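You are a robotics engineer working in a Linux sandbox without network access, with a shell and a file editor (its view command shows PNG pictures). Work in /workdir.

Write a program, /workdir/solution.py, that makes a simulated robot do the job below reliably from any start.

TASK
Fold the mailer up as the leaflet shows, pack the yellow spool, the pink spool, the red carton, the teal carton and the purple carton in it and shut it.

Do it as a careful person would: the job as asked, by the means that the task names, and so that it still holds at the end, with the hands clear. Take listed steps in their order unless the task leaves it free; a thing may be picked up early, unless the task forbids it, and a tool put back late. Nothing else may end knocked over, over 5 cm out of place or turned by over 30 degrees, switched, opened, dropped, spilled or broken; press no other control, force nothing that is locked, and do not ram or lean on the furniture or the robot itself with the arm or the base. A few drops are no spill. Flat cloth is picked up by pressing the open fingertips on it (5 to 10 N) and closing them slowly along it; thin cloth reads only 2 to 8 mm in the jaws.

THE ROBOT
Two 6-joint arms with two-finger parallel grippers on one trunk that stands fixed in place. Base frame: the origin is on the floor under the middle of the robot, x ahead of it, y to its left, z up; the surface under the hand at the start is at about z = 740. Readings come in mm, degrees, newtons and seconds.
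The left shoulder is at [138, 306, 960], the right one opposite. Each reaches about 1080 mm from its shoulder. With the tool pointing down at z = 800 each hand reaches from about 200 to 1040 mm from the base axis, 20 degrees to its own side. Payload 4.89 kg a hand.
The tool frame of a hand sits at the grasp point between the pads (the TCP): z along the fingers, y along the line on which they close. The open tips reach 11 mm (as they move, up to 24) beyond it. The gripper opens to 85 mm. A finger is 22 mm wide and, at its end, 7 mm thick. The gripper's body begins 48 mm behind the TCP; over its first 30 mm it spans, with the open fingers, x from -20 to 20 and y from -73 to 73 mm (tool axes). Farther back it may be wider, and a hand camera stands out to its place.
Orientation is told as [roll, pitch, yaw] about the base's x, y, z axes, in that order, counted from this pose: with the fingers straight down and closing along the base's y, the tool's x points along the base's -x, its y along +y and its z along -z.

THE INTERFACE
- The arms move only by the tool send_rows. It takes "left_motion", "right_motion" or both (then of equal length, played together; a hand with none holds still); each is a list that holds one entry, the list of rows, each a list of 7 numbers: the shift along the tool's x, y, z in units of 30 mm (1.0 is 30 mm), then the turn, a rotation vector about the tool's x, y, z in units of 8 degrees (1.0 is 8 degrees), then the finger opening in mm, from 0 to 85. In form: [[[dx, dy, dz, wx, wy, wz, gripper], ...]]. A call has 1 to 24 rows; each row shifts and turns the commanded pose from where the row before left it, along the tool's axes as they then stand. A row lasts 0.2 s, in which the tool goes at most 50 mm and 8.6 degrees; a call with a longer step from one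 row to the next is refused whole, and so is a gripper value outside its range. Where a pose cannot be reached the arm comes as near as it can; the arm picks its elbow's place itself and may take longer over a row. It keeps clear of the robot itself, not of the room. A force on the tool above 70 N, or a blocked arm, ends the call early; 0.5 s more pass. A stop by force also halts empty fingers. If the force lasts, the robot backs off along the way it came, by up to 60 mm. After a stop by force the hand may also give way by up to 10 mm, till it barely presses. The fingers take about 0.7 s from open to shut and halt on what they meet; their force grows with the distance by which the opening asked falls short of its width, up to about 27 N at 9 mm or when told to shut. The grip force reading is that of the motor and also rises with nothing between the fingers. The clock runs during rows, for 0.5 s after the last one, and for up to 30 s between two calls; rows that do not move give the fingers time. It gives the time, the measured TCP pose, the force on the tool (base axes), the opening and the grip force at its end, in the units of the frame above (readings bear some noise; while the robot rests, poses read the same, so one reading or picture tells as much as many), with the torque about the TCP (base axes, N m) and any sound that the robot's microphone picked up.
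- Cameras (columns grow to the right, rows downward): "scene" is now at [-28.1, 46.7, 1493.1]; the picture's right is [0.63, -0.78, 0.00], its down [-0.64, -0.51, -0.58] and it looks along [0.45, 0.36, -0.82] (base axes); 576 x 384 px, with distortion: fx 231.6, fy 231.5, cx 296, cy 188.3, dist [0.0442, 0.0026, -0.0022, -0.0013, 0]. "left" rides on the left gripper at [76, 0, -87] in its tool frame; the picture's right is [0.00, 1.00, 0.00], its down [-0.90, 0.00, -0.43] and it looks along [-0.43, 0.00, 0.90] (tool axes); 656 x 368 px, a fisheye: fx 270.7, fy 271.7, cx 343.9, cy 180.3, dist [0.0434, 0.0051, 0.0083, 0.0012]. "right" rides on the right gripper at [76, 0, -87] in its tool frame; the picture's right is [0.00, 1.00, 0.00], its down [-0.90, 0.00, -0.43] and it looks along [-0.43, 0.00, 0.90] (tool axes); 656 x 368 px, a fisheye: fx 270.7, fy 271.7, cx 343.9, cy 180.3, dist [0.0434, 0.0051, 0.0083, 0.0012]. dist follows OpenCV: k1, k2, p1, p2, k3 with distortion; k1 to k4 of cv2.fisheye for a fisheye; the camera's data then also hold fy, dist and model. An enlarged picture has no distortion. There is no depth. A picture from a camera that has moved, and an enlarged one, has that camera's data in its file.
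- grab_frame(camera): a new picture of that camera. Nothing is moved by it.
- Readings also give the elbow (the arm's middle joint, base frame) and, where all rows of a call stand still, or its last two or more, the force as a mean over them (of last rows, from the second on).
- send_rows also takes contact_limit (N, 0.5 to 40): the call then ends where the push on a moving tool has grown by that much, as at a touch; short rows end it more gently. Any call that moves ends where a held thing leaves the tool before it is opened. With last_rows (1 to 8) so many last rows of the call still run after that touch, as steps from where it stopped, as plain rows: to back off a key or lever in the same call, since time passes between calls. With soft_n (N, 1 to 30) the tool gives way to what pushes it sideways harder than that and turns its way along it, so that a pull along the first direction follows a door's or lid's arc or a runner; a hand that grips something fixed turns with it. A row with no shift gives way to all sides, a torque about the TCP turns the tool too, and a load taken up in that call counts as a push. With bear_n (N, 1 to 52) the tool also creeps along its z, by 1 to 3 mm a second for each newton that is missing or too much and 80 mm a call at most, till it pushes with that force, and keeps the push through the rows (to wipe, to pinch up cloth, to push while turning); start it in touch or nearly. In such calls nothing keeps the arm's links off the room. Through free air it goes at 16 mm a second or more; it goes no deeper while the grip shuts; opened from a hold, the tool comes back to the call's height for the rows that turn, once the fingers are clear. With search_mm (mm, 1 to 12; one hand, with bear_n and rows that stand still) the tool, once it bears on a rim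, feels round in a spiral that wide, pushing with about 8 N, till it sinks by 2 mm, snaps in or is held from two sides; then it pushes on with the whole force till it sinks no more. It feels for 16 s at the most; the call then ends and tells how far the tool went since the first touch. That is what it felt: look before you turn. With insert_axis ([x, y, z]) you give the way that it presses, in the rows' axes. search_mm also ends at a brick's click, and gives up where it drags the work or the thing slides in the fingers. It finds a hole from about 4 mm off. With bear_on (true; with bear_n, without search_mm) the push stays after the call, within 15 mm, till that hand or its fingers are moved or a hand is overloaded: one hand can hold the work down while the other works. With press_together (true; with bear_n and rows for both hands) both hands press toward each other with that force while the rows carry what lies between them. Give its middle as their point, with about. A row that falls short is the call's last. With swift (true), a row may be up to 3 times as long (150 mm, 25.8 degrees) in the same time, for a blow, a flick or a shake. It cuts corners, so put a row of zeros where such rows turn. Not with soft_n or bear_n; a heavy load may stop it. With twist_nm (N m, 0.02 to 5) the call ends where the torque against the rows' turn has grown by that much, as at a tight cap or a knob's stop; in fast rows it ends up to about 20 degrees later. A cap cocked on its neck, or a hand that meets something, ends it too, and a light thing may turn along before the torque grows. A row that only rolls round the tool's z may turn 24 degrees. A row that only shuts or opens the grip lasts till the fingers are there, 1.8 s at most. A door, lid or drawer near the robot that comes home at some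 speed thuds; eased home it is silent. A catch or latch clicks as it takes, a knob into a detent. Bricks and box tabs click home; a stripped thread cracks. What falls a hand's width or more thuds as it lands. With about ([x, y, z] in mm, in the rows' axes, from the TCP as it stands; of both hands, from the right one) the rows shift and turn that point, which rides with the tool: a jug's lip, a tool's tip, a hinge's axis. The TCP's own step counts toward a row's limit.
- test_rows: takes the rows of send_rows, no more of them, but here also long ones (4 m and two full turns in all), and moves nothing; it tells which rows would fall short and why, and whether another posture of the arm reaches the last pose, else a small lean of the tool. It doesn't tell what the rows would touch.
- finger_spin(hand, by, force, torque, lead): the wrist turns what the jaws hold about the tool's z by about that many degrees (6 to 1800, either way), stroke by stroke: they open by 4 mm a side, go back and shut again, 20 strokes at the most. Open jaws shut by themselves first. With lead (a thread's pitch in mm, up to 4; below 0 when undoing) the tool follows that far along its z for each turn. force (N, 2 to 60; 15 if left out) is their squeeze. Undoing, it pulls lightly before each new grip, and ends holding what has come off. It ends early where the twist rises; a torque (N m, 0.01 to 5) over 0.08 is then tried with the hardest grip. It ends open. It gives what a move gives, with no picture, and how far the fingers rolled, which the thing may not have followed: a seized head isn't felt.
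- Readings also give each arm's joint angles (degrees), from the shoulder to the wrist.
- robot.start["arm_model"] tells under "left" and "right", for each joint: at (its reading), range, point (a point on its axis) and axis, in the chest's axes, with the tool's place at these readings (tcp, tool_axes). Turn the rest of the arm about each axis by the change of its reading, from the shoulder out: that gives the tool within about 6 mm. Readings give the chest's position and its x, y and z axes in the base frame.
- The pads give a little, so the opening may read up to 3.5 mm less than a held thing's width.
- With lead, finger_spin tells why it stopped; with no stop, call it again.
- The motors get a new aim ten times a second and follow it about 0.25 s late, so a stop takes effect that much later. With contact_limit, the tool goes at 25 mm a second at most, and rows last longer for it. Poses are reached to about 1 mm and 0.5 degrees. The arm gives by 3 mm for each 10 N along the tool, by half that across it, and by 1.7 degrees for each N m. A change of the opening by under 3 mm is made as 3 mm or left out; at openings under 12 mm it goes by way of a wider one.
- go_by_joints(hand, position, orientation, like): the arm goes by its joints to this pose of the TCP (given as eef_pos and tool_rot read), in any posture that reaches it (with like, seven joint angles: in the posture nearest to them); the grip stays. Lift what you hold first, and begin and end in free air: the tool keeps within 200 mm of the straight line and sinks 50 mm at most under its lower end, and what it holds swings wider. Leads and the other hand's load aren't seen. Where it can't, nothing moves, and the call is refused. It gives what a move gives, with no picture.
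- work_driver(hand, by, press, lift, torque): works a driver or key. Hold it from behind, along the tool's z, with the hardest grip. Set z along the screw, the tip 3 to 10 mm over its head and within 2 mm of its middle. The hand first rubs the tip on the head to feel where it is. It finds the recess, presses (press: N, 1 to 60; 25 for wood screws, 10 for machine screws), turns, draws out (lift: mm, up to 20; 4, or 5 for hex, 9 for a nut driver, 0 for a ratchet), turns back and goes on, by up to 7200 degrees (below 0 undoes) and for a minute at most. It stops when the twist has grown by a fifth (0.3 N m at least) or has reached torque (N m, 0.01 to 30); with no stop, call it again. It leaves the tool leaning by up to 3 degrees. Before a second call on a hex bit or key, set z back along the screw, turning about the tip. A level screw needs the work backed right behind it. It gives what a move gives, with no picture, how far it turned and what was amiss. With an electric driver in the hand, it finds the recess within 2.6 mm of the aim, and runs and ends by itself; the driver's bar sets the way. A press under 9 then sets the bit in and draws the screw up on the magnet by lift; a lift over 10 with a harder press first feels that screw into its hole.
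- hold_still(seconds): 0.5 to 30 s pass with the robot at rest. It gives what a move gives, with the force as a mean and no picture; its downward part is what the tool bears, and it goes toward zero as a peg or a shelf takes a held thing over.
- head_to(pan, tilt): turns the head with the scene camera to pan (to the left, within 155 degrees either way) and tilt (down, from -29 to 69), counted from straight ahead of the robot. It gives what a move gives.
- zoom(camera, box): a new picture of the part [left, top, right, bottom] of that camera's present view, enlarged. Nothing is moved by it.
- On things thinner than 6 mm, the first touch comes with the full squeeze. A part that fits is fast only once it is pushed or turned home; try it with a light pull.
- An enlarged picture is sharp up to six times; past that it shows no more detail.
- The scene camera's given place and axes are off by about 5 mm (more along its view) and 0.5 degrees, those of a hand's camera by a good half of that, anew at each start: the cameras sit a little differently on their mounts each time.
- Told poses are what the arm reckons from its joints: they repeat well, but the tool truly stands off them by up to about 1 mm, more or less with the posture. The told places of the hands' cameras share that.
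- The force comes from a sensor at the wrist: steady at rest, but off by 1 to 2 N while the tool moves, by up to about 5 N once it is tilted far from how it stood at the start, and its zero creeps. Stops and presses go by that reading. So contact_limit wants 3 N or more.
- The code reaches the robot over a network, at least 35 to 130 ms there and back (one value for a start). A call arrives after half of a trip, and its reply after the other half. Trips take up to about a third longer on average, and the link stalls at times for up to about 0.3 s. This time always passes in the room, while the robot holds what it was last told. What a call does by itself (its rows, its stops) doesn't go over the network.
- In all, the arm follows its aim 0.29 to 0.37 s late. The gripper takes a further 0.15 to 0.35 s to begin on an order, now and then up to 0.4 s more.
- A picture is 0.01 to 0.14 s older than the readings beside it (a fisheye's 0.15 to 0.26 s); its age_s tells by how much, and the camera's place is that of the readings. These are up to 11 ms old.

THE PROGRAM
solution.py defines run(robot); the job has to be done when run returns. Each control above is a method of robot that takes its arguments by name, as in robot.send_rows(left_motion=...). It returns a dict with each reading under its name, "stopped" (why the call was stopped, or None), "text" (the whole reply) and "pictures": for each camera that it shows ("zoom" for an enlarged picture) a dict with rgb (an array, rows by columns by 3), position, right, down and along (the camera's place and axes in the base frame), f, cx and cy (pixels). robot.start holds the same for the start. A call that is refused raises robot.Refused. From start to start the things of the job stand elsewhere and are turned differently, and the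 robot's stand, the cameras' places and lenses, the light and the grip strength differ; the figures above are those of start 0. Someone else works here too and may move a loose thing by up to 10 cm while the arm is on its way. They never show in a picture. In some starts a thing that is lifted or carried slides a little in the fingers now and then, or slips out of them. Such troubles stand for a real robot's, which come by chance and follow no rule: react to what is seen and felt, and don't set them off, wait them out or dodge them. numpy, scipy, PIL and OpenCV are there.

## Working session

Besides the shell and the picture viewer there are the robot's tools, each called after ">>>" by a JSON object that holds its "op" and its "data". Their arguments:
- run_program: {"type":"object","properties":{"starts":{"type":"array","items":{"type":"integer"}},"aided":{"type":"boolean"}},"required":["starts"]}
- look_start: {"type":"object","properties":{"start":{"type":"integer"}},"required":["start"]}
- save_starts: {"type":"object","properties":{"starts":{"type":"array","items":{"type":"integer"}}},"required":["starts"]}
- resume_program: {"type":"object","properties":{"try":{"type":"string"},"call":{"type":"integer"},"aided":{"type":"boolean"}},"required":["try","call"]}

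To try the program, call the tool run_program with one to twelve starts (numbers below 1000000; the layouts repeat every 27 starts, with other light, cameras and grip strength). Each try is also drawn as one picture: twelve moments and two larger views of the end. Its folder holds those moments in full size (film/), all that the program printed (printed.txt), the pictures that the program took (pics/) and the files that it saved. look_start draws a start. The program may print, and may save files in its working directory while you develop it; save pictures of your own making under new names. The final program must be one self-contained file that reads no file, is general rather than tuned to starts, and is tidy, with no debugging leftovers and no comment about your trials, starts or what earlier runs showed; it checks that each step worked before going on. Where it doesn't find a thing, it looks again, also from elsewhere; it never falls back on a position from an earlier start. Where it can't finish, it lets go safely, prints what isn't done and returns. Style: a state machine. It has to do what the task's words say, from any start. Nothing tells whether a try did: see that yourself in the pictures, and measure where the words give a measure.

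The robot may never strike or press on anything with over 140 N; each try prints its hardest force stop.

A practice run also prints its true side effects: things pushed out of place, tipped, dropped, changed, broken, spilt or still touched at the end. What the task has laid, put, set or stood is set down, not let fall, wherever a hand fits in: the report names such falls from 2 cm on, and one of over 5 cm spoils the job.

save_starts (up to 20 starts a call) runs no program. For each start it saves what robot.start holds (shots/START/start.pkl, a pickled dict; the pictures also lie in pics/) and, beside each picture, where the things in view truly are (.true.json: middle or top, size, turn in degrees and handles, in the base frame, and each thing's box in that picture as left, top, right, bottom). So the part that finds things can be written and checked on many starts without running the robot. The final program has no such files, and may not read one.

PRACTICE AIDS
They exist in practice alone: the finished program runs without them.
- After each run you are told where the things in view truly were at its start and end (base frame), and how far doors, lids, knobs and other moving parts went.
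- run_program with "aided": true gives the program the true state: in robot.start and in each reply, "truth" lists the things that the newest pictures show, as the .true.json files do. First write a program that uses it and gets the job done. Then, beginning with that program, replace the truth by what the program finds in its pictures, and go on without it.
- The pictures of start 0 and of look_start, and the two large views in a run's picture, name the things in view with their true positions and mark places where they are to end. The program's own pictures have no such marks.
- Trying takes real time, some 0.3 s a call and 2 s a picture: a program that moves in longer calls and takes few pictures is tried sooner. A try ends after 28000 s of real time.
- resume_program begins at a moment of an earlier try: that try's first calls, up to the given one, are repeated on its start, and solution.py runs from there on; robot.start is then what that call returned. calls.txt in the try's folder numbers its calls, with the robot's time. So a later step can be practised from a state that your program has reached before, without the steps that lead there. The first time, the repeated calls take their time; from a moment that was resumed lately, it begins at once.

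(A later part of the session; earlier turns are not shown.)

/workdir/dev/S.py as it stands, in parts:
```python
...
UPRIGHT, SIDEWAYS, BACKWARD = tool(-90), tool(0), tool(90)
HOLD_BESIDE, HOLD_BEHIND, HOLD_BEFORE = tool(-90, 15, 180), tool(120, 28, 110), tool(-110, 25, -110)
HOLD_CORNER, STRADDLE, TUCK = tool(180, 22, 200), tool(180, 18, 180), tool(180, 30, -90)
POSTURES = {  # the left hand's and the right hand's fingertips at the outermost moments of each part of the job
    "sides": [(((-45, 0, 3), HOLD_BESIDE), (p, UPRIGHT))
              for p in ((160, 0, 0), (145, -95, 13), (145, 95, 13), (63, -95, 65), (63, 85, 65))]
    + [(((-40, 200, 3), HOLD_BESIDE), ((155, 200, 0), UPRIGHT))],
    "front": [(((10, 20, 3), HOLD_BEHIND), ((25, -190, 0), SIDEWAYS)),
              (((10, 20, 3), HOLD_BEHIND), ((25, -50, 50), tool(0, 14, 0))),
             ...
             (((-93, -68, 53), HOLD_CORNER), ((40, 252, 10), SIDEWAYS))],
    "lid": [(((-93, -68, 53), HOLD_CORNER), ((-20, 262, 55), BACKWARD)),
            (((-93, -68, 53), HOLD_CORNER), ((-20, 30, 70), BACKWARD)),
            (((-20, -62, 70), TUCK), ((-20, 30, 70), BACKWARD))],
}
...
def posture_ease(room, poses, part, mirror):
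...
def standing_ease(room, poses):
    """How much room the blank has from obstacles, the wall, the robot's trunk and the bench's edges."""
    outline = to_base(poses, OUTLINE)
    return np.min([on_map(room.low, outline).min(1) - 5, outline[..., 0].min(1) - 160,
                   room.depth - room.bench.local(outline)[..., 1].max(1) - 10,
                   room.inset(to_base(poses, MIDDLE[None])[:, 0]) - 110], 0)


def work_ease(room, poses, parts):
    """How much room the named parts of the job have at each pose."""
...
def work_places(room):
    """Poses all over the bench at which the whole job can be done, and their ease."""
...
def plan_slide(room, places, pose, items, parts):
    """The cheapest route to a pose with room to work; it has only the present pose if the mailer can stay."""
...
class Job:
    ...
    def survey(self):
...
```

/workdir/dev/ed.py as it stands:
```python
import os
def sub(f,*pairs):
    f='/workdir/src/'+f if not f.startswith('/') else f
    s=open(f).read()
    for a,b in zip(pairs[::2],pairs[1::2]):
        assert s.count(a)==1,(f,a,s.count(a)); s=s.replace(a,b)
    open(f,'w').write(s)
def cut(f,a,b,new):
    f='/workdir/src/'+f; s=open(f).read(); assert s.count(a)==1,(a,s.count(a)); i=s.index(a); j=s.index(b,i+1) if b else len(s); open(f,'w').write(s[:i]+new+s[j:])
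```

```bash
cd /workdir/dev; cat > p1.py <<'E'
from ed import *
sub('f_plan.py','''    + [(((-40, 200, 3), HOLD_BESIDE), ((155, 200, 0), UPRIGHT))],
''','''    + [(((-40, 200, 100), HOLD_BESIDE), (p, UPRIGHT)) for p in ((155, 200, 80), (70, 200, 60))],
''','''            (((-20, -62, 70), TUCK), ((-20, 30, 70), BACKWARD))],''','''            *(((p, TUCK), ((-20, 30, 70), BACKWARD)) for p in ((-20, -62, 70), (-50, -125, 95)))],''',
'''"lid": [(((-93, -68, 53), HOLD_CORNER), ((-20, 262, 55), BACKWARD)),''','''"lid": [(((-93, -68, 90), HOLD_CORNER), ((-20, 262, 55), BACKWARD)),''')
E
python3 p1.py; ../dev/cat; cat > t9.py <<'E'
from S import *
from util import *
import sys
np.set_printoptions(suppress=True,precision=0,linewidth=200)
for k in range(27):
    room,p,items=survey(k); pl=work_places(room); r=plan_slide(room,pl,p,items,list(POSTURES)); g=r[-1:]
    print(k,p,len(pl[0]),'best',pl[1].max().round(),pl[0][pl[1].argmax()],'goal',g[0],work_ease(room,g,POSTURES).round(),[(n,[posture_ease(room,g,n,m)[0].round().item() for m in(1,-1)]) for n in POSTURES],standing_ease(room,g).round(),flush=True)
E
python3 t9.py | sed "s/[(',)]//g;s/\.0//g;s/  */ /g"
```

```text
0 [454. 372. -82.] 57 best 8 [477. 137. -88.] goal [ 501. 337. -104.] [6.] [sides [21 19] front [6 -25] flap [-91 7] back [-25 31] lid [-86 6]] [86.]
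1 [ 646. -77. -149.] 242 best 23 [ 579. -114. -64.] goal [ 594. -100. -96.] [21.] [sides [30 34] front [15 40] flap [26 -92] back [84 -21] lid [21 -62]] [126.]
2 [ 673. 45. -137.] 479 best 32 [589. -35. -64.] goal [547. 8. -88.] [18.] [sides [34 31] front [21 21] flap [6 24] back [57 62] lid [25 29]] [101.]
3 [ 724. 4. -153.] 346 best 28 [603. -40. -64.] goal [ 589. -83. -104.] [18.] [sides [27 28] front [21 33] flap [18 -96] back [52 -26] lid [34 -61]] [115.]
4 [ 756. 4. -139.] 199 best 21 [ 581. -119. -64.] goal [ 581. -119. -64.] [21.] [sides [44 39] front [4 22] flap [4 21] back [65 76] lid [-6 28]] [100.]
5 [427. 375. -94.] 57 best 9 [482. 135. -88.] goal [482. 135. -88.] [9.] [sides [38 9] front [37 -7] flap [-10 14] back [22 49] lid [13 14]] [73.]
6 [ 627. 62. -165.] 502 best 34 [601. -23. -64.] goal [559. 20. -88.] [18.] [sides [37 32] front [25 20] flap [-10 18] back [58 67] lid [19 27]] [101.]
7 [ 592. 5. -106.] 333 best 27 [ 566. 34. -120.] goal [ 586. -6. -112.] [22.] [sides [29 22] front [37 20] flap [37 -63] back [87 -4] lid [31 -23]] [77.]
8 [399. 426. -93.] 43 best 6 [487. 177. -88.] goal [ 487. 337. -104.] [4.] [sides [20 16] front [6 -28] flap [-81 16] back [-16 27] lid [-77 4]] [94.]
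9 [ 722. -98. -112.] 216 best 21 [ 568. -132. -64.] goal [ 597. -104. -96.] [20.] [sides [31 30] front [15 41] flap [25 -96] back [85 -25] lid [20 -66]] [127.]
10 [ 621. 28. -140.] 422 best 29 [538. -66. -80.] goal [ 580. -80. -112.] [18.] [sides [22 20] front [24 30] flap [18 -101] back [59 -33] lid [46 -63]] [117.]
11 [ 720. 13. -117.] 432 best 32 [559. -64. -72.] goal [ 601. -107. -96.] [20.] [sides [31 25] front [15 42] flap [21 -102] back [46 -30] lid [20 -72]] [113.]
12 [587. 353. -54.] 73 best 12 [523. 151. -80.] goal [543. 151. -72.] [11.] [sides [11 12] front [38 7] flap [-109 22] back [-39 65] lid [-76 16]] [51.]
13 [ 704. -7. -134.] 379 best 29 [534. -69. -80.] goal [ 590. -69. -112.] [18.] [sides [20 18] front [27 29] flap [21 -102] back [62 -35] lid [48 -64]] [123.]
14 [426. 31. -87.] 329 best 15 [484. -86. -80.] goal [ 484. 14. -112.] [15.] [sides [15 17] front [30 3] flap [40 20] back [58 -15] lid [25 -2]] [66.]
15 [675. 67. 17.] 577 best 33 [565. -49. -72.] goal [565. 7. -56.] [22.] [sides [47 22] front [16 27] flap [-55 76] back [7 76] lid [-12 46]] [91.]
16 [ 688. 102. -168.] 500 best 33 [599. -19. -64.] goal [599. 66. -80.] [20.] [sides [38 31] front [33 22] flap [-87 20] back [-16 92] lid [-53 24]] [71.]
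17 [ 683. 115. -144.] 557 best 32 [563. -47. -72.] goal [ 563. -18. -112.] [19.] [sides [24 49] front [32 18] flap [19 -51] back [58 16] lid [49 -12]] [130.]
18 [459. 306. -86.] 196 best 15 [558. 88. -64.] goal [517. 208. -80.] [9.] [sides [19 9] front [36 -9] flap [-108 37] back [-36 47] lid [-81 12]] [120.]
19 [623. 449. 107.] 64 best 8 [476. 135. -88.] goal [476. 135. 272.] [8.] [sides [37 8] front [35 -8] flap [-4 24] back [20 48] lid [12 14]] [73.]
20 [ 681. 124. -132.] 552 best 33 [558. -57. -72.] goal [587. 56. -72.] [17.] [sides [36 26] front [28 27] flap [-86 51] back [-18 94] lid [-49 41]] [83.]
21 [ 694. -53. -128.] 448 best 31 [557. -67. -72.] goal [ 614. -39. -112.] [14.] [sides [15 14] front [35 28] flap [24 -104] back [65 -38] lid [51 -65]] [83.]
22 [635. 385. 61.] 55 best 9 [483. 134. -88.] goal [483. 134. -88.] [9.] [sides [38 9] front [36 -7] flap [-10 16] back [22 49] lid [13 14]] [72.]
23 [ 776. 58. -159.] 33 best 16 [ 633. -142. -48.] goal [ 633. -142. -48.] [16.] [sides [32 18] front [16 -6] flap [-23 39] back [26 65] lid [-39 34]] [54.]
24 [ 759. 49. -148.] 420 best 31 [555. -64. -72.] goal [ 598. -50. -104.] [27.] [sides [31 38] front [27 30] flap [27 -85] back [77 -16] lid [39 -50]] [119.]
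25 [ 563. 372. -108.] 90 best 10 [530. 71. -56.] goal [ 490. 331. -104.] [5.] [sides [21 17] front [7 -28] flap [-80 12] back [-14 28] lid [-75 5]] [90.]
26 [ 693. -156. 151.] 395 best 29 [566. -57. -64.] goal [ 595. -113. 264.] [19.] [sides [30 27] front [13 42] flap [21 -100] back [48 -29] lid [19 -71]] [72.]
```

```bash
cd /workdir; dev/build dev/log.py
```

```text
1871 solution.py
12:37:57
```

>>> {"op": "run_program", "data": {"starts": [14,0,1,22], "aided": true}}

```text
start 14: the program ran to its end; ended at 390 s after 271 calls; force stops 0; side effects: tb bead was pushed out of place; tb shot was pushed out of place; tb swivel was pushed out of place; picture: runs/049_start14/film.png
truly, at the start (base frame, mm): mailer middle [426.0, 31.0, 741.0], turned -87.0 degrees; yellow spool middle [546.0, 274.0, 748.0], turned 2.0 degrees; mailer inside top [428.0, 31.0, 743.0], turned -87.0 degrees; pink spool middle [309.0, 229.0, 748.0], turned -6.0 degrees; red carton middle [454.0, -235.0, 748.0], turned -16.0 degrees; teal carton middle [366.0, -307.0, 748.0], turned 8.0 degrees; purple carton middle [548.0, -317.0, 748.0], turned 27.0 degrees; leaflet middle [776.0, 353.0, 873.0], turned -92.0 degrees; mailer left lid wing middle [609.0, 155.0, 741.0], turned to 0.0 degrees (shut 90.0, open 0.0); mailer left back ear middle [515.0, 161.0, 741.0], turned to 0.0 degrees (shut 90.0, open 0.0); mailer left side middle [420.0, 156.0, 741.0], turned to 0.0 degrees (shut 90.0, open 0.0); mailer lid middle [612.0, 40.0, 741.0], turned to -0.0 degrees (shut 90.0, open 0.0); mailer back wall middle [522.0, 35.0, 741.0], turned to -0.0 degrees (shut 90.0, open 0.0); mailer lid flap middle [698.0, 44.0, 741.0], turned to 0.0 degrees (shut 90.0, open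 0.0); red bead pot middle [515.0, 510.0, 753.0], turned -90.0 degrees; mailer left front ear middle [322.0, 151.0, 741.0], turned to -0.0 degrees (shut 90.0, open 0.0)
truly, at the end (base frame, mm): mailer middle [313.0, 407.0, 756.0], turned 5.0 degrees; yellow spool middle [546.0, 274.0, 748.0], turned 2.0 degrees; mailer inside top [313.0, 408.0, 758.0], turned 5.0 degrees; pink spool middle [309.0, 229.0, 748.0], turned -6.0 degrees; red carton middle [454.0, -235.0, 748.0], turned -16.0 degrees; teal carton middle [366.0, -307.0, 748.0], turned 8.0 degrees; purple carton middle [548.0, -317.0, 748.0], turned 27.0 degrees; mailer inner wall middle [315.0, 314.0, 806.0], turned to 69.8 degrees (shut 90.0, open 0.0); mailer right back ear middle [377.0, 477.0, 796.0], turned to 93.8 degrees (shut 90.0, open 0.0); mailer right side middle [411.0, 414.0, 794.0], turned to 88.9 degrees (shut 90.0, open 0.0); mailer right front ear middle [389.0, 342.0, 785.0], turned to 86.1 degrees (shut 90.0, open 0.0); mailer wall top middle [319.0, 299.0, 787.0], turned to 20.1 degrees (shut 90.0, open 0.0); mailer left back ear middle [229.0, 463.0, 776.0], turned to 93.5 degrees (shut 90.0, open 0.0); mailer front wall middle [320.0, 318.0, 767.0], turned to 48.4 degrees (shut 90.0, open 0.0); mailer back wall middle [304.0, 502.0, 760.0], turned to -10.4 degrees (shut 90.0, open 0.0); mailer left side middle [209.0, 395.0, 766.0], turned to 88.6 degrees (shut 90.0, open 0.0)
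truly, parts that move: mailer left lid wing turns from 90 (shut) to 0 (open) degrees: 0 at the start, 0 to 0 on the way, 0 at the end; mailer left back ear turns from 90 (shut) to 0 (open) degrees: 0 at the start, -60.7 to 164.5 on the way, 93.5 at the end; mailer left side turns from 90 (shut) to 0 (open) degrees: 0 at the start, 0 to 155.4 on the way, 88.6 at the end; mailer lid turns from 90 (shut) to 0 (open) degrees: -0 at the start, -0 to -0 on the way, 0 at the end; mailer back wall turns from 90 (shut) to 0 (open) degrees: -0 at the start, -33.4 to -0 on the way, -10.4 at the end; mailer lid flap turns from 90 (shut) to 0 (open) degrees: 0 at the start, 0 to 0 on the way, 0 at the end; mailer left front ear turns from 90 (shut) to 0 (open) degrees: -0 at the start, -60.7 to 145.3 on the way, 88.8 at the end; mailer right front ear turns from 90 (shut) to 0 (open) degrees: -0 at the start, -68 to 142 on the way, 86.1 at the end
Trouble trying to roll over the front wall: the inner wall is not under the finger.
Trouble trying to roll over the front wall: the mailer is not to be seen.
Trouble trying to make room to work: the mailer is not to be seen.
Trouble trying to make room to work: the mailer is not to be seen.
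Trouble trying to make room to work: the mailer is not to be seen.
Trouble trying to make room to work: the mailer is not to be seen.
Trouble trying to make room to work: the mailer is not to be seen.
Not done: lock the tabs in their slots, crease the wings, crease the flap, fold up the back wall, pack the things, shut the lid.

start 0: the program ran to its end; ended at 450 s after 312 calls; force stops 0; side effects: none; picture: runs/049_start0/film.png
truly, at the start (base frame, mm): mailer middle [454.0, 372.0, 741.0], turned -82.0 degrees; yellow spool middle [455.0, 604.0, 748.0], turned 29.0 degrees; mailer inside top [456.0, 372.0, 743.0], turned -82.0 degrees; pink spool middle [425.0, 702.0, 748.0], turned 138.0 degrees; red carton middle [294.0, 209.0, 748.0], turned 8.0 degrees; teal carton middle [610.0, 165.0, 748.0], turned 18.0 degrees; purple carton middle [494.0, 88.0, 748.0], turned -29.0 degrees; mailer left front ear middle [340.0, 482.0, 741.0], turned to -0.0 degrees (shut 90.0, open 0.0); mailer left side middle [436.0, 496.0, 741.0], turned to 0.0 degrees (shut 90.0, open 0.0); mailer front wall middle [360.0, 358.0, 741.0], turned to -0.0 degrees (shut 90.0, open 0.0); mailer wall top middle [332.0, 354.0, 741.0], turned to -0.0 degrees (shut 90.0, open 0.0); mailer left back ear middle [530.0, 510.0, 741.0], turned to 0.0 degrees (shut 90.0, open 0.0); mailer inner wall middle [306.0, 350.0, 741.0], turned to -0.0 degrees (shut 90.0, open 0.0); mailer right side middle [472.0, 247.0, 741.0], turned to 0.0 degrees (shut 90.0, open 0.0); mailer back wall middle [549.0, 386.0, 741.0], turned to -0.0 degrees (shut 90.0, open 0.0); mailer right front ear middle [376.0, 233.0, 741.0], turned to -0.0 degrees (shut 90.0, open 0.0)
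truly, at the end (base frame, mm): mailer middle [369.0, 550.0, 752.0], turned 7.0 degrees; mailer inside top [369.0, 552.0, 753.0], turned 7.0 degrees; red carton middle [773.0, 13.0, 748.0], turned -37.0 degrees; teal carton middle [756.0, 540.0, 748.0], turned 17.0 degrees; purple carton middle [566.0, 604.0, 748.0], turned -28.0 degrees; mailer inner wall middle [375.0, 464.0, 807.0], turned to 70.0 degrees (shut 90.0, open 0.0); mailer left back ear middle [285.0, 607.0, 771.0], turned to 93.6 degrees (shut 90.0, open 0.0); mailer left side middle [266.0, 537.0, 767.0], turned to 88.3 degrees (shut 90.0, open 0.0); mailer right back ear middle [433.0, 624.0, 784.0], turned to 93.9 degrees (shut 90.0, open 0.0); mailer wall top middle [378.0, 446.0, 789.0], turned to 24.6 degrees (shut 90.0, open 0.0); mailer left front ear middle [303.0, 471.0, 769.0], turned to 85.7 degrees (shut 90.0, open 0.0); mailer right side middle [468.0, 562.0, 785.0], turned to 88.4 degrees (shut 90.0, open 0.0); mailer back wall middle [358.0, 645.0, 754.0], turned to -0.1 degrees (shut 90.0, open 0.0); mailer front wall middle [378.0, 463.0, 768.0], turned to 49.3 degrees (shut 90.0, open 0.0); mailer lid middle [347.0, 735.0, 755.0], turned to -0.7 degrees (shut 90.0, open 0.0); mailer left lid wing middle [233.0, 724.0, 745.0], turned to -0.1 degrees (shut 90.0, open 0.0)
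truly, parts that move: mailer left front ear turns from 90 (shut) to 0 (open) degrees: -0 at the start, -68.3 to 142.7 on the way, 85.7 at the end; mailer left side turns from 90 (shut) to 0 (open) degrees: 0 at the start, 0 to 157.7 on the way, 88.3 at the end; mailer front wall turns from 90 (shut) to 0 (open) degrees: -0 at the start, -0 to 90.8 on the way, 49.3 at the end; mailer wall top turns from 90 (shut) to 0 (open) degrees: -0 at the start, -0 to 58.6 on the way, 24.6 at the end; mailer left back ear turns from 90 (shut) to 0 (open) degrees: 0 at the start, -68.3 to 165.1 on the way, 93.6 at the end; mailer inner wall turns from 90 (shut) to 0 (open) degrees: -0 at the start, -0 to 124 on the way, 70 at the end; mailer right side turns from 90 (shut) to 0 (open) degrees: 0 at the start, 0 to 156.9 on the way, 88.4 at the end; mailer back wall turns from 90 (shut) to 0 (open) degrees: -0 at the start, -1.4 to 1.9 on the way, -0.1 at the end
Trouble trying to roll over the front wall: the inner wall is not under the finger.
Trouble trying to roll over the front wall: the mailer is not to be seen.
Trouble trying to make room to work: the mailer is not to be seen.
Trouble trying to make room to work: the mailer is not to be seen.
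Trouble trying to make room to work: the mailer is not to be seen.
Trouble trying to make room to work: the mailer is not to be seen.
Trouble trying to make room to work: the mailer is not to be seen.
Not done: lock the tabs in their slots, crease the wings, crease the flap, fold up the back wall, pack the things, shut the lid.

start 1: the program ran to its end; ended at 416 s after 271 calls; force stops 0; side effects: none; picture: runs/049_start1/film.png
truly, at the start (base frame, mm): mailer middle [646.0, -77.0, 741.0], turned -149.0 degrees; yellow spool middle [834.0, 93.0, 748.0], turned -141.0 degrees; mailer inside top [647.0, -79.0, 743.0], turned -149.0 degrees; pink spool middle [747.0, 142.0, 748.0], turned -74.0 degrees; red carton middle [392.0, -172.0, 748.0], turned -146.0 degrees; teal carton middle [480.0, -215.0, 748.0], turned 124.0 degrees; purple carton middle [436.0, -350.0, 748.0], turned -161.0 degrees; mailer right lid wing middle [645.0, -299.0, 741.0], turned to 0.0 degrees (shut 90.0, open 0.0); mailer inner wall middle [569.0, 52.0, 741.0], turned to -0.0 degrees (shut 90.0, open 0.0); mailer wall top middle [583.0, 29.0, 741.0], turned to -0.0 degrees (shut 90.0, open 0.0); mailer left front ear middle [704.0, 71.0, 741.0], turned to -0.0 degrees (shut 90.0, open 0.0); mailer front wall middle [597.0, 5.0, 741.0], turned to -0.0 degrees (shut 90.0, open 0.0); mailer lid flap middle [786.0, -311.0, 741.0], turned to 0.0 degrees (shut 90.0, open 0.0); mailer right back ear middle [588.0, -223.0, 741.0], turned to 0.0 degrees (shut 90.0, open 0.0); mailer lid middle [742.0, -237.0, 741.0], turned to -0.0 degrees (shut 90.0, open 0.0); light switch rocker middle [943.0, -377.0, 1243.0], turned to 7.0 degrees (shut -7.0, open 7.0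)
truly, at the end (base frame, mm): mailer middle [-68.0, -673.0, 59.0], turned 105.0 degrees; yellow spool middle [834.0, 93.0, 748.0], turned -141.0 degrees; pink spool middle [747.0, 142.0, 748.0], turned -74.0 degrees; red carton middle [338.0, -166.0, 748.0], turned -152.0 degrees; teal carton middle [387.0, -261.0, 748.0], turned 124.0 degrees; purple carton middle [436.0, -350.0, 748.0], turned -161.0 degrees
truly, parts that move: mailer right lid wing turns from 90 (shut) to 0 (open) degrees: 0 at the start, 0 to 0 on the way, 0 at the end; mailer inner wall turns from 90 (shut) to 0 (open) degrees: -0 at the start, -0 to 122.6 on the way, 109.3 at the end; mailer wall top turns from 90 (shut) to 0 (open) degrees: -0 at the start, -0 to 58.5 on the way, 15 at the end; mailer left front ear turns from 90 (shut) to 0 (open) degrees: -0 at the start, -61.1 to 145.7 on the way, 88.7 at the end; mailer front wall turns from 90 (shut) to 0 (open) degrees: -0 at the start, -0 to 91 on the way, 79.8 at the end; mailer lid flap turns from 90 (shut) to 0 (open) degrees: 0 at the start, 0 to 0 on the way, 0 at the end; mailer right back ear turns from 90 (shut) to 0 (open) degrees: 0 at the start, -62.8 to 164.4 on the way, 93.9 at the end; mailer lid turns from 90 (shut) to 0 (open) degrees: -0 at the start, -0 to -0 on the way, 0 at the end
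Trouble trying to make room to work: a pose was out of reach.
Trouble trying to roll over the front wall: the mailer is not to be seen.
Trouble trying to make room to work: the mailer is not to be seen.
Trouble trying to make room to work: the mailer is not to be seen.
Trouble trying to make room to work: the mailer is not to be seen.
Trouble trying to make room to work: the mailer is not to be seen.
Not done: lock the tabs in their slots, crease the wings, crease the flap, fold up the back wall, pack the things, shut the lid.

start 22: the program ran to its end; ended at 568 s after 382 calls; force stops 0; side effects: none; picture: runs/049_start22/film.png
truly, at the start (base frame, mm): mailer middle [635.0, 385.0, 741.0], turned 61.0 degrees; yellow spool middle [376.0, 691.0, 748.0], turned 107.0 degrees; mailer inside top [633.0, 386.0, 743.0], turned 61.0 degrees; pink spool middle [589.0, 645.0, 748.0], turned -84.0 degrees; red carton middle [372.0, 273.0, 748.0], turned 180.0 degrees; teal carton middle [576.0, 102.0, 748.0], turned 97.0 degrees; purple carton middle [397.0, 158.0, 748.0], turned 63.0 degrees; mailer lid flap middle [397.0, 519.0, 741.0], turned to 0.0 degrees (shut 90.0, open 0.0); mailer lid middle [472.0, 477.0, 741.0], turned to 0.0 degrees (shut 90.0, open 0.0); mailer right lid wing middle [526.0, 578.0, 741.0], turned to 0.0 degrees (shut 90.0, open 0.0); mailer left lid wing middle [413.0, 378.0, 741.0], turned to 0.0 degrees (shut 90.0, open 0.0); mailer back wall middle [551.0, 432.0, 741.0], turned to -0.0 degrees (shut 90.0, open 0.0); mailer left side middle [573.0, 276.0, 741.0], turned to 0.0 degrees (shut 90.0, open 0.0); mailer left front ear middle [658.0, 228.0, 741.0], turned to -0.0 degrees (shut 90.0, open 0.0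); mailer right back ear middle [613.0, 541.0, 741.0], turned to 0.0 degrees (shut 90.0, open 0.0); mailer left back ear middle [490.0, 323.0, 741.0], turned to 0.0 degrees (shut 90.0, open 0.0)
truly, at the end (base frame, mm): mailer middle [489.0, 141.0, 742.0], turned -88.0 degrees; yellow spool middle [376.0, 691.0, 748.0], turned 107.0 degrees; mailer inside top [490.0, 141.0, 743.0], turned -88.0 degrees; pink spool middle [589.0, 645.0, 748.0], turned -84.0 degrees; red carton middle [481.0, 668.0, 748.0], turned -180.0 degrees; teal carton middle [787.0, 28.0, 748.0], turned 52.0 degrees; purple carton middle [314.0, 337.0, 748.0], turned 65.0 degrees; mailer left side middle [485.0, 242.0, 766.0], turned to 90.1 degrees (shut 90.0, open 0.0); mailer left front ear middle [416.0, 210.0, 765.0], turned to 87.3 degrees (shut 90.0, open 0.0)
truly, parts that move: mailer lid flap turns from 90 (shut) to 0 (open) degrees: 0 at the start, 0 to 0 on the way, 0 at the end; mailer lid turns from 90 (shut) to 0 (open) degrees: 0 at the start, 0 to 0.5 on the way, -0 at the end; mailer right lid wing turns from 90 (shut) to 0 (open) degrees: 0 at the start, -0.1 to 0 on the way, 0 at the end; mailer left lid wing turns from 90 (shut) to 0 (open) degrees: 0 at the start, 0 to 0 on the way, 0 at the end; mailer back wall turns from 90 (shut) to 0 (open) degrees: -0 at the start, -0 to -0 on the way, 0 at the end; mailer left side turns from 90 (shut) to 0 (open) degrees: 0 at the start, 0 to 156.7 on the way, 90.1 at the end; mailer left front ear turns from 90 (shut) to 0 (open) degrees: -0 at the start, -65.1 to 145.2 on the way, 87.3 at the end; mailer right back ear turns from 90 (shut) to 0 (open) degrees: 0 at the start, -58.7 to 165.3 on the way, 94.5 at the end
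Trouble trying to make room to work: a pose was out of reach.
Trouble trying to make room to work: a pose was out of reach.
Trouble trying to roll over the front wall: the inner wall is not under the finger.
Trouble trying to lock the tabs in their slots: the tabs do not click home.
Trouble trying to lock the tabs in their slots: the tabs do not click home.
Trouble trying to lock the tabs in their slots: the tabs do not click home.
Trouble trying to lock the tabs in their slots: the tabs do not click home.
Trouble trying to lock the tabs in their slots: the tabs do not click home.
Not done: lock the tabs in their slots, crease the wings, crease the flap, fold up the back wall, pack the things, shut the lid.
```

```bash
cd /workdir; for s in 14 0 1 22; do echo "=== $s"; dev/lg 049 $s 0 999 250| grep "roll_front\|pinch_front\|press_tabs\|out of reach" | sed -e 's/[lr]be=[0-9-]* //g' | head -24; done
```

```text
=== 14
 168 274.1 roll_front:1215 r[24.7 -185.9 2.] F[-0.3 0.3 -0.5] w0.0 | iw=10 ls=80 rfe=81 rs=83 wt=4
 169 278.4 roll_front:1216 r[25. -57.5 77.1] F[0.1 -0.5 -0.6] w0.0 | lfe=83 ls=80 rfe=81 rs=83 wt=4
 170 280.9 roll_front:1218 r[24.7 -39.7 47.1] F[-0.1 0.3 -0.4] w0.0 | lfe=83 ls=80 rfe=81 rs=83 wt=4
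 189 304.7 roll_front:1215 r[24.8 -185.4 2.] F[-0.1 0.1 0.7] w0.0 | iw=16 ls=80 rfe=81 rs=83 wt=5
 190 309.0 roll_front:1216 r[24.4 -56.8 79.3] F[-1.3 -2.3 4.2] w0.0 | fw=75 iw=47 ls=80 rfe=87 rs=82 wt=22
 191 311.6 roll_front:1218 r[24.5 -38. 50.3] F[-0.7 -0.1 6.6] w0.0 | fw=88 iw=89 ls=81 rfe=89 rs=82 wt=22
 192 314.9 pinch_front:1225 l[-60.8 -60.3 75.3] F[0.3 -0.3 -1.3] w40.0 | fw=88 iw=91 lfe=89 ls=81 rfe=89 rs=82 wt=21
 193 317.0 pinch_front:1227 l[-60.7 -59.5 44.] F[1. -0.4 5.1] w40.3 | fw=89 iw=98 lfe=89 ls=82 rfe=90 rs=82 wt=21
 194 320.6 pinch_front:1228 l[-61.4 -59.4 23.7] F[-0.2 -0.4 18.6] w26.7 | fw=90 iw=112 lfe=91 ls=86 rfe=91 rs=86 wt=37
 195 322.4 pinch_front:1229 r[54.6 -39.4 116.7] F[0.4 -0.8 0.6] w0.0 | fw=90 iw=118 lfe=90 ls=87 rfe=90 rs=87 wt=36
 196 324.5 pinch_front:1230 l[-60.4 -66.7 15.2] F[1.2 -0.3 1.1] w17.1 | fw=90 iw=120 lfe=90 ls=88 rfe=90 rs=88 wt=48
 197 326.2 pinch_front:1231 l[-60.9 -68. 14.2] F[0. -0.9 -1.] w9.3 | fw=91 iw=122 lfe=90 ls=88 rfe=90 rs=88 wt=58
 198 328.6 pinch_front:1237 l[-60.7 -67.8 14.6] F[0.5 -0.5 0.] w47.3 | fw=83 iw=95 lfe=89 ls=88 rfe=89 rs=88 wt=35
=== 0
 222 350.1 roll_front:1215 r[24.9 -185.5 1.1] F[-0.3 -0.5 0.2] w0.0 | iw=10 lfe=81 ls=83 rfe=82 rs=82 wt=3
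 223 354.4 roll_front:1216 r[25. -56.7 76.1] F[0.2 -0.9 0.5] w0.0 | iw=10 lfe=81 ls=83 rfe=82 rs=82 wt=3
 224 356.8 roll_front:1218 r[25.5 -38.6 46.5] F[-0.2 -1. 0.3] w0.0 | iw=10 lfe=81 ls=83 rfe=82 rs=82 wt=3
 243 379.7 roll_front:1215 r[24.7 -185.9 2.1] F[0.2 -0.5 0.2] w0.0 | iw=16 lfe=81 ls=83 rfe=82 rs=82 wt=4
 244 383.9 roll_front:1216 r[24.8 -56.2 79.5] F[-0.9 -2. 4.5] w0.0 | fw=80 iw=42 lfe=88 ls=82 rfe=88 rs=82 wt=19
 245 386.4 roll_front:1218 r[24.5 -38.6 51.] F[1.4 -1.9 7.6] w0.0 | fw=91 iw=86 lfe=92 ls=82 rfe=93 rs=82 wt=22
 246 389.6 pinch_front:1225 l[-60. -61. 75.4] F[0.1 -1.1 0.8] w39.9 | fw=91 iw=89 lfe=92 ls=82 rfe=92 rs=82 wt=21
 247 391.6 pinch_front:1227 l[-59.9 -60.1 44.7] F[0.6 -1.1 6.9] w40.7 | fw=91 iw=97 lfe=92 ls=82 rfe=92 rs=82 wt=20
 248 394.1 pinch_front:1228 l[-59.8 -57. 22.8] F[3.7 4.9 22.4] w48.6 | fw=89 iw=110 lfe=90 ls=84 rfe=90 rs=84 wt=26
 249 395.1 pinch_front:1229 r[55.2 -38.9 117.4] F[1. -0.3 0.3] w0.0 | fw=89 iw=114 lfe=90 ls=85 rfe=90 rs=85 wt=29
 250 396.4 pinch_front:1230 l[-61. -64.1 21.1] F[-1.3 1.6 19.8] w41.4 | fw=90 iw=116 lfe=90 ls=86 rfe=90 rs=86 wt=36
 251 398.6 pinch_front:1231 l[-60.3 -68.2 16.2] F[-0.8 -3.3 8.5] w12.2 | fw=91 iw=124 lfe=90 ls=88 rfe=90 rs=88 wt=51
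 253 403.1 pinch_front:1237 l[-60.4 -68.6 15.5] F[-0.4 -0.8 1.6] w46.7 | fw=83 iw=94 lfe=89 ls=88 rfe=89 rs=88 wt=36
=== 1
 74 130.7 slide:1657 l[125.7 -96. 52.6] F[-0.6 -0.1 -0.2] w0.0 r[-0.3 272.1 77.4] F[-0.1 0.6 -0.4] w0.0 | left hand out of reach, approached as far as the arm can: row 3 (row 3: the arm would meet the other arm; short by 24.0 mm and 0.0 degrees)
!! FAILED slide a pose was out of reach
!! FAILED arrange a pose was out of reach
 75 132.9 let_go:1419 l[125.4 -96.2 61.2] F[0.1 -0.4 -0.3] w0.0 | left hand out of reach, approached as far as the arm can: row 7 (row 7: the arm would meet the other arm; short by 7.0 mm and 0.0 degrees)
 212 345.8 roll_front:1215 l[-24.4 -185.1 1.5] F[-0.2 -0.7 -0.1] w0.0 | iw=10 lfe=83 ls=81 rs=82 wt=4
 213 350.2 roll_front:1216 l[-24.3 -56.7 78.6] F[1. -2. 4.5] w0.0 | fw=80 iw=40 lfe=88 ls=81 rs=82 wt=21
 214 352.8 roll_front:1218 l[-24.2 -39.2 50.8] F[-0.9 -2.7 8.5] w0.0 | fw=91 iw=81 lfe=94 ls=82 rs=82 wt=27
 215 356.2 pinch_front:1225 r[61.3 -60.3 74.8] F[-0.5 0.1 -0.1] w40.0 | fw=91 iw=84 lfe=93 ls=82 rfe=93 rs=82 wt=26
 216 358.4 pinch_front:1227 r[60.7 -60.2 44.4] F[-0.8 -0.2 6.] w40.3 | fw=91 iw=91 lfe=92 ls=82 rfe=92 rs=82 wt=26
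 217 361.8 pinch_front:1228 r[59.5 -56.5 23.7] F[-3.8 4.5 22.4] w42.9 | fw=89 iw=111 lfe=90 ls=85 rfe=90 rs=85 wt=35
 218 362.9 pinch_front:1229 l[-54.5 -39. 117.2] F[-0.7 -0.9 -0.1] w0.0 | fw=89 iw=114 lfe=90 ls=86 rfe=90 rs=86 wt=42
 219 364.4 pinch_front:1230 r[61.2 -66.8 15.6] F[-0.2 -1.4 5.1] w15.1 | fw=90 iw=123 lfe=90 ls=87 rfe=90 rs=87 wt=47
 220 366.9 pinch_front:1231 r[61.5 -67.1 14.4] F[-0.1 -0. -0.4] w9.1 | fw=91 iw=121 lfe=90 ls=88 rfe=90 rs=88 wt=58
 221 369.1 pinch_front:1237 r[61.6 -67. 14.7] F[0. 0. 0.8] w46.8 | fw=83 iw=94 lfe=89 ls=88 rfe=89 rs=88 wt=36
=== 22
 63 126.2 carry:1595 r[-199.7 257.7 13.1] F[0.4 -0.1 -0.5] w31.7 | right hand out of reach, approached as far as the arm can: row 7 (row 7: the arm would meet the other arm; short by 13.0 mm and 0.0 degrees)
!! FAILED put_aside a pose was out of reach
!! FAILED arrange a pose was out of reach
 65 131.2 let_go:1419 r[-200. 257.3 37.6] F[0.9 0.6 0.1] w53.8 | right hand out of reach, approached as far as the arm can: row 10 (row0: the arm would meet the other arm; short by 17.0 mm and 0.0 degrees) stopped in row 10 (left hand): the arm was b
 66 132.4 let_go:1419 r[-199.9 257.2 55.3] F[0.3 0.4 -0.8] w53.8 | right hand out of reach, approached as far as the arm can: row 2 (row 2: the arm would meet the other arm; short by 9.0 mm and 0.0 degrees)
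 75 142.0 pick:1561 r[-212.7 239.1 86.] F[-0.4 -1.1 0.5] w53.8 | right hand out of reach, approached as far as the arm can: row 7 (row 7: the arm would meet the other arm; short by 18.0 mm and 0.0 degrees)
!! FAILED pick a pose was out of reach
!! FAILED put_aside a pose was out of reach
!! FAILED arrange a pose was out of reach
 77 146.8 let_go:1419 r[-212.6 238.9 86.3] F[0. -1. 0.7] w75.5 | right hand out of reach, approached as far as the arm can: row 7 (row 7: the arm would meet the other arm; short by 14.0 mm and 0.0 degrees)
 260 411.2 roll_front:1215 r[25.4 -185.6 1.7] F[-0.3 -0.6 0.9] w0.0 | iw=6 lfe=83 ls=83 rfe=83 rs=81 wt=6
 261 415.6 roll_front:1216 r[25.7 -57.2 76.7] F[-1.1 -1. 0.7] w0.0 | iw=6 lfe=83 ls=83 rfe=83 rs=81 wt=6
 262 418.2 roll_front:1218 r[25.4 -39.4 46.7] F[-0.8 -0.3 1.] w0.0 | iw=6 lfe=83 ls=83 rfe=83 rs=81 wt=6
 300 464.4 roll_front:1215 r[24.8 -185.8 2.6] F[-0. -0.4 -0.1] w0.0 | iw=9 lfe=83 ls=83 rfe=83 rs=81 wt=9
 301 468.8 roll_front:1216 r[24.9 -57.3 78.7] F[-0.6 -1.9 2.3] w0.0 | fw=89 iw=19 lfe=90 ls=82 rfe=91 rs=81 wt=27
 302 471.3 roll_front:1218 r[24.6 -40.2 57.2] F[2.2 -8. 21.5] w0.0 | fw=92 iw=51 lfe=108 ls=82 rfe=104 rs=82 wt=40
 303 474.7 pinch_front:1225 l[-59.6 -62.3 75.9] F[-0.9 -0.7 -1.4] w40.0 | fw=92 iw=51 lfe=108 ls=84 rfe=104 rs=83 wt=44
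 304 476.9 pinch_front:1227 l[-59.1 -58.5 48.9] F[1.1 3.8 12.8] w41.9 | fw=92 iw=62 lfe=106 ls=85 rfe=103 rs=84 wt=40
 305 479.7 pinch_front:1228 l[-60. -61.9 16.5] F[-0.9 -0.6 -0.9] w25.3 | fw=89 iw=79 lfe=91 ls=88 rfe=91 rs=88 wt=78 stopped in row 9 (left hand): the held thing left the tool; the comman
 306 480.9 pinch_front:1228 l[-60.1 -61.4 16.] F[-0.5 -2.3 3.8] w25.3 | fw=89 iw=79 lfe=91 ls=88 rfe=91 rs=88 wt=78
 307 482.1 pinch_front:1229 r[54. -39.4 117.7] F[-0.8 0. -0.7] w0.0 | fw=89 iw=79 lfe=91 ls=88 rfe=91 rs=88 wt=78
 308 483.5 pinch_front:1230 l[-59.8 -67.1 14.8] F[-0.4 -1.4 1.5] w17.3 | fw=89 iw=92 lfe=90 ls=88 rfe=90 rs=88 wt=76
 309 486.0 pinch_front:1231 l[-60. -68.6 14.8] F[-0.2 -0.3 1.6] w9.3 | fw=90 iw=110 lfe=90 ls=88 rfe=90 rs=88 wt=70
 310 488.2 pinch_front:1237 l[-60. -68.6 14.] F[-1.3 -0.5 -1.3] w46.4 | fw=90 iw=109 lfe=90 ls=88 rfe=90 rs=88 wt=70
```

```bash
cd /workdir; dev/lg 049 22 311 335 250| sed -e 's/[lr]be=[0-9-]* //g'; for s in 14 0 1 22; do grep -m1 "## fold_front" runs/049_start$s/log.txt;  dev/lg 049 $s 0 999 250| grep -m1 -A9 "## fold_front" | grep "lift_edge" | sed -e 's/[lr][bf]e=[0-9-]* //g' | tail -2; grep -A12 -m1 "## fold_front" runs/049_start$s/log.txt | grep -m1 "@ loc" | cut -c1-60; done; dev/lg 049 14 0 999 | grep "fold_panel:11[78][0-9] .*s=1[0-9][0-9]\|fold_ear.*e=1" | cut -c1-130
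```

```text
 311 489.6 rise:1102 l[-59.9 -68.9 90.7] F[-0.4 -0.2 -1.7] w46.4 | fw=90 iw=109 lfe=90 ls=88 rfe=90 rs=88 wt=70
## lock_tabs call 314 t 489.6 cpu 44
 315 492.7 approach:1435 l[-129.9 -40.2 140.3] F[-0.7 -0.4 -1.8] w0.0 r[19.6 -63.6 80.2] F[0.6 -0.5 -0.4] w0.0 | fw=90 iw=109 ls=88 rfe=90 rs=88 wt=70
 319 494.5 press_tabs:1245 r[19.4 -63.9 57.3] F[-0.8 0.4 0.5] w0.0 | fw=90 iw=109 ls=88 rfe=90 rs=88 wt=70
 320 496.3 press_tabs:1247 r[19.5 -63.4 52.7] F[1.9 -1. 10.7] w0.0 | fw=90 iw=109 ls=88 rfe=90 rs=88 wt=70
 321 497.7 press_tabs:1247 r[19.5 -63.2 52.2] F[3.1 -2.1 16.1] w0.0 | fw=90 iw=109 ls=88 rfe=90 rs=88 wt=70
 322 499.1 press_tabs:1247 r[19.3 -63. 51.6] F[3.2 -1.3 22.4] w0.0 | fw=90 iw=109 ls=88 rfe=90 rs=88 wt=70
 323 500.2 rise:1102 r[18.8 -63.5 80.] F[-0.6 0.2 -0.4] w0.0 | fw=52 iw=63 ls=88 rfe=86 rs=88 wt=43
!! FAILED lock_tabs the tabs do not click home
 324 502.4 let_go:1419 l[-130.2 -40.8 150.3] F[0.3 -0.3 -0.3] w0.0 | fw=52 iw=63 ls=88 rfe=86 rs=88 wt=43
 325 504.6 let_go:1419 r[18.9 -63.2 100.2] F[-0.5 0.4 -0.5] w0.0 | fw=52 iw=63 ls=88 rfe=86 rs=88 wt=43
## arrange call 325 t 504.6 cpu 44
## lock_tabs call 328 t 504.6 cpu 45
 329 507.4 approach:1435 l[-129.9 -40.1 139.7] F[-0.4 -0.2 0.] w0.0 r[20. -62.9 80.1] F[-0.6 0.5 0.1] w0.0 | fw=52 iw=63 lfe=86 ls=88 rfe=86 rs=88 wt=43
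 333 509.2 press_tabs:1245 r[19.5 -63.1 57.5] F[-0.3 0. 0.8] w0.0 | fw=52 iw=69 lfe=86 ls=88 rfe=86 rs=88 wt=46
 334 511.0 press_tabs:1247 r[19.5 -61.8 51.7] F[1.6 1.1 8.7] w0.0 | fw=52 iw=75 lfe=88 ls=90 rfe=88 rs=90 wt=48
 335 512.4 press_tabs:1247 r[19.5 -61.7 51.6] F[1.7 -0.4 13.6] w0.0 | fw=52 iw=75 lfe=88 ls=90 rfe=88 rs=90 wt=48
## fold_front call 151 t 248.9 cpu 31
 165 268.9 lift_edge:1159 r[24.6 -176.4 0.2] F[0.5 -13.4 6.1] w0.0 | ls=80 rs=83
 166 271.4 lift_edge:1165 r[25.3 -159.7 34.5] F[1.3 -14.6 8.3] w0.0 | iw=28 ls=80 rs=83 wt=18
  @ locate [ 489.8   13.4 -111.4] err [-0.2  0.4 -0.4] tilt 
## fold_front call 205 t 326.7 cpu 35
 219 345.2 lift_edge:1159 r[24.6 -175.2 -0.1] F[1.9 -13.5 7.8] w0.0 | ls=83 rs=82
 220 347.7 lift_edge:1165 r[25.4 -158.8 34.3] F[2.3 -15.3 7.] w0.0 | iw=28 ls=83 rs=82 wt=17
  @ locate [488.2 151.3 -89.5] err [-2.8 -0.7  0.5] tilt 0 s
## fold_front call 196 t 321.2 cpu 34
 210 343.0 lift_edge:1165 l[-24.4 -160.4 35.] F[-2.4 -15.1 8.7] w0.0 | iw=30 ls=81 rs=82 wt=18
 211 344.0 lift_edge:1167 l[-24.7 -166.8 32.5] F[-1.2 -4. 0.5] w0.0 | fw=4 iw=21 ls=81 rs=82 wt=12
  @ locate [ 593.6 -113.4  -97.2] err [-0.4  0.6 -0.2] tilt 
## fold_front call 244 t 386.8 cpu 38
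 258 408.4 lift_edge:1165 r[25.4 -160.7 34.4] F[0.4 -12.4 4.5] w0.0 | iw=21 ls=83 rs=81 wt=22
 259 409.4 lift_edge:1167 r[25.3 -165.5 33.5] F[-0.1 -0.7 0.1] w0.0 | iw=6 ls=83 rs=81 wt=6
  @ locate [491.5 143.5 -87.3] err [ 0.5 -0.5 -0.3] tilt 0 s
 85 143.5 fold_panel:1182 r[76.9 -0.8 19.] F[12.1 -1.7 19.1] w0.0 | rbe=-32 rfe=-32 rs=148
 108 176.0 fold_panel:1182 l[-77.5 0. 19.8] F[-8.8 -5.9 17.4] w0.0 | lbe=-28 lfe=-28 ls=147 rbe=-35 rfe=-35 rs=90
 123 197.1 fold_ear:1195 l[-66.1 -41.7 13.2] F[0.9 -1.6 0.4] w0.0 | lfe=145 ls=86 rbe=-35 rfe=-35 rs=90
 127 209.1 fold_ear:1195 l[-79.8 31.4 13.7] F[0.8 -0.2 0.2] w0.0 | lbe=164 lfe=83 ls=80 rbe=-35 rfe=-35 rs=90
 141 229.1 fold_ear:1195 r[65.1 -43.1 13.4] F[-0.6 -0.8 0.1] w0.0 | lbe=94 lfe=83 ls=80 rfe=142 rs=87
 145 241.1 fold_ear:1195 r[78.7 30.5 12.9] F[-0.6 0.4 -0.1] w0.0 | lbe=94 lfe=83 ls=80 rbe=165 rfe=81 rs=83
```

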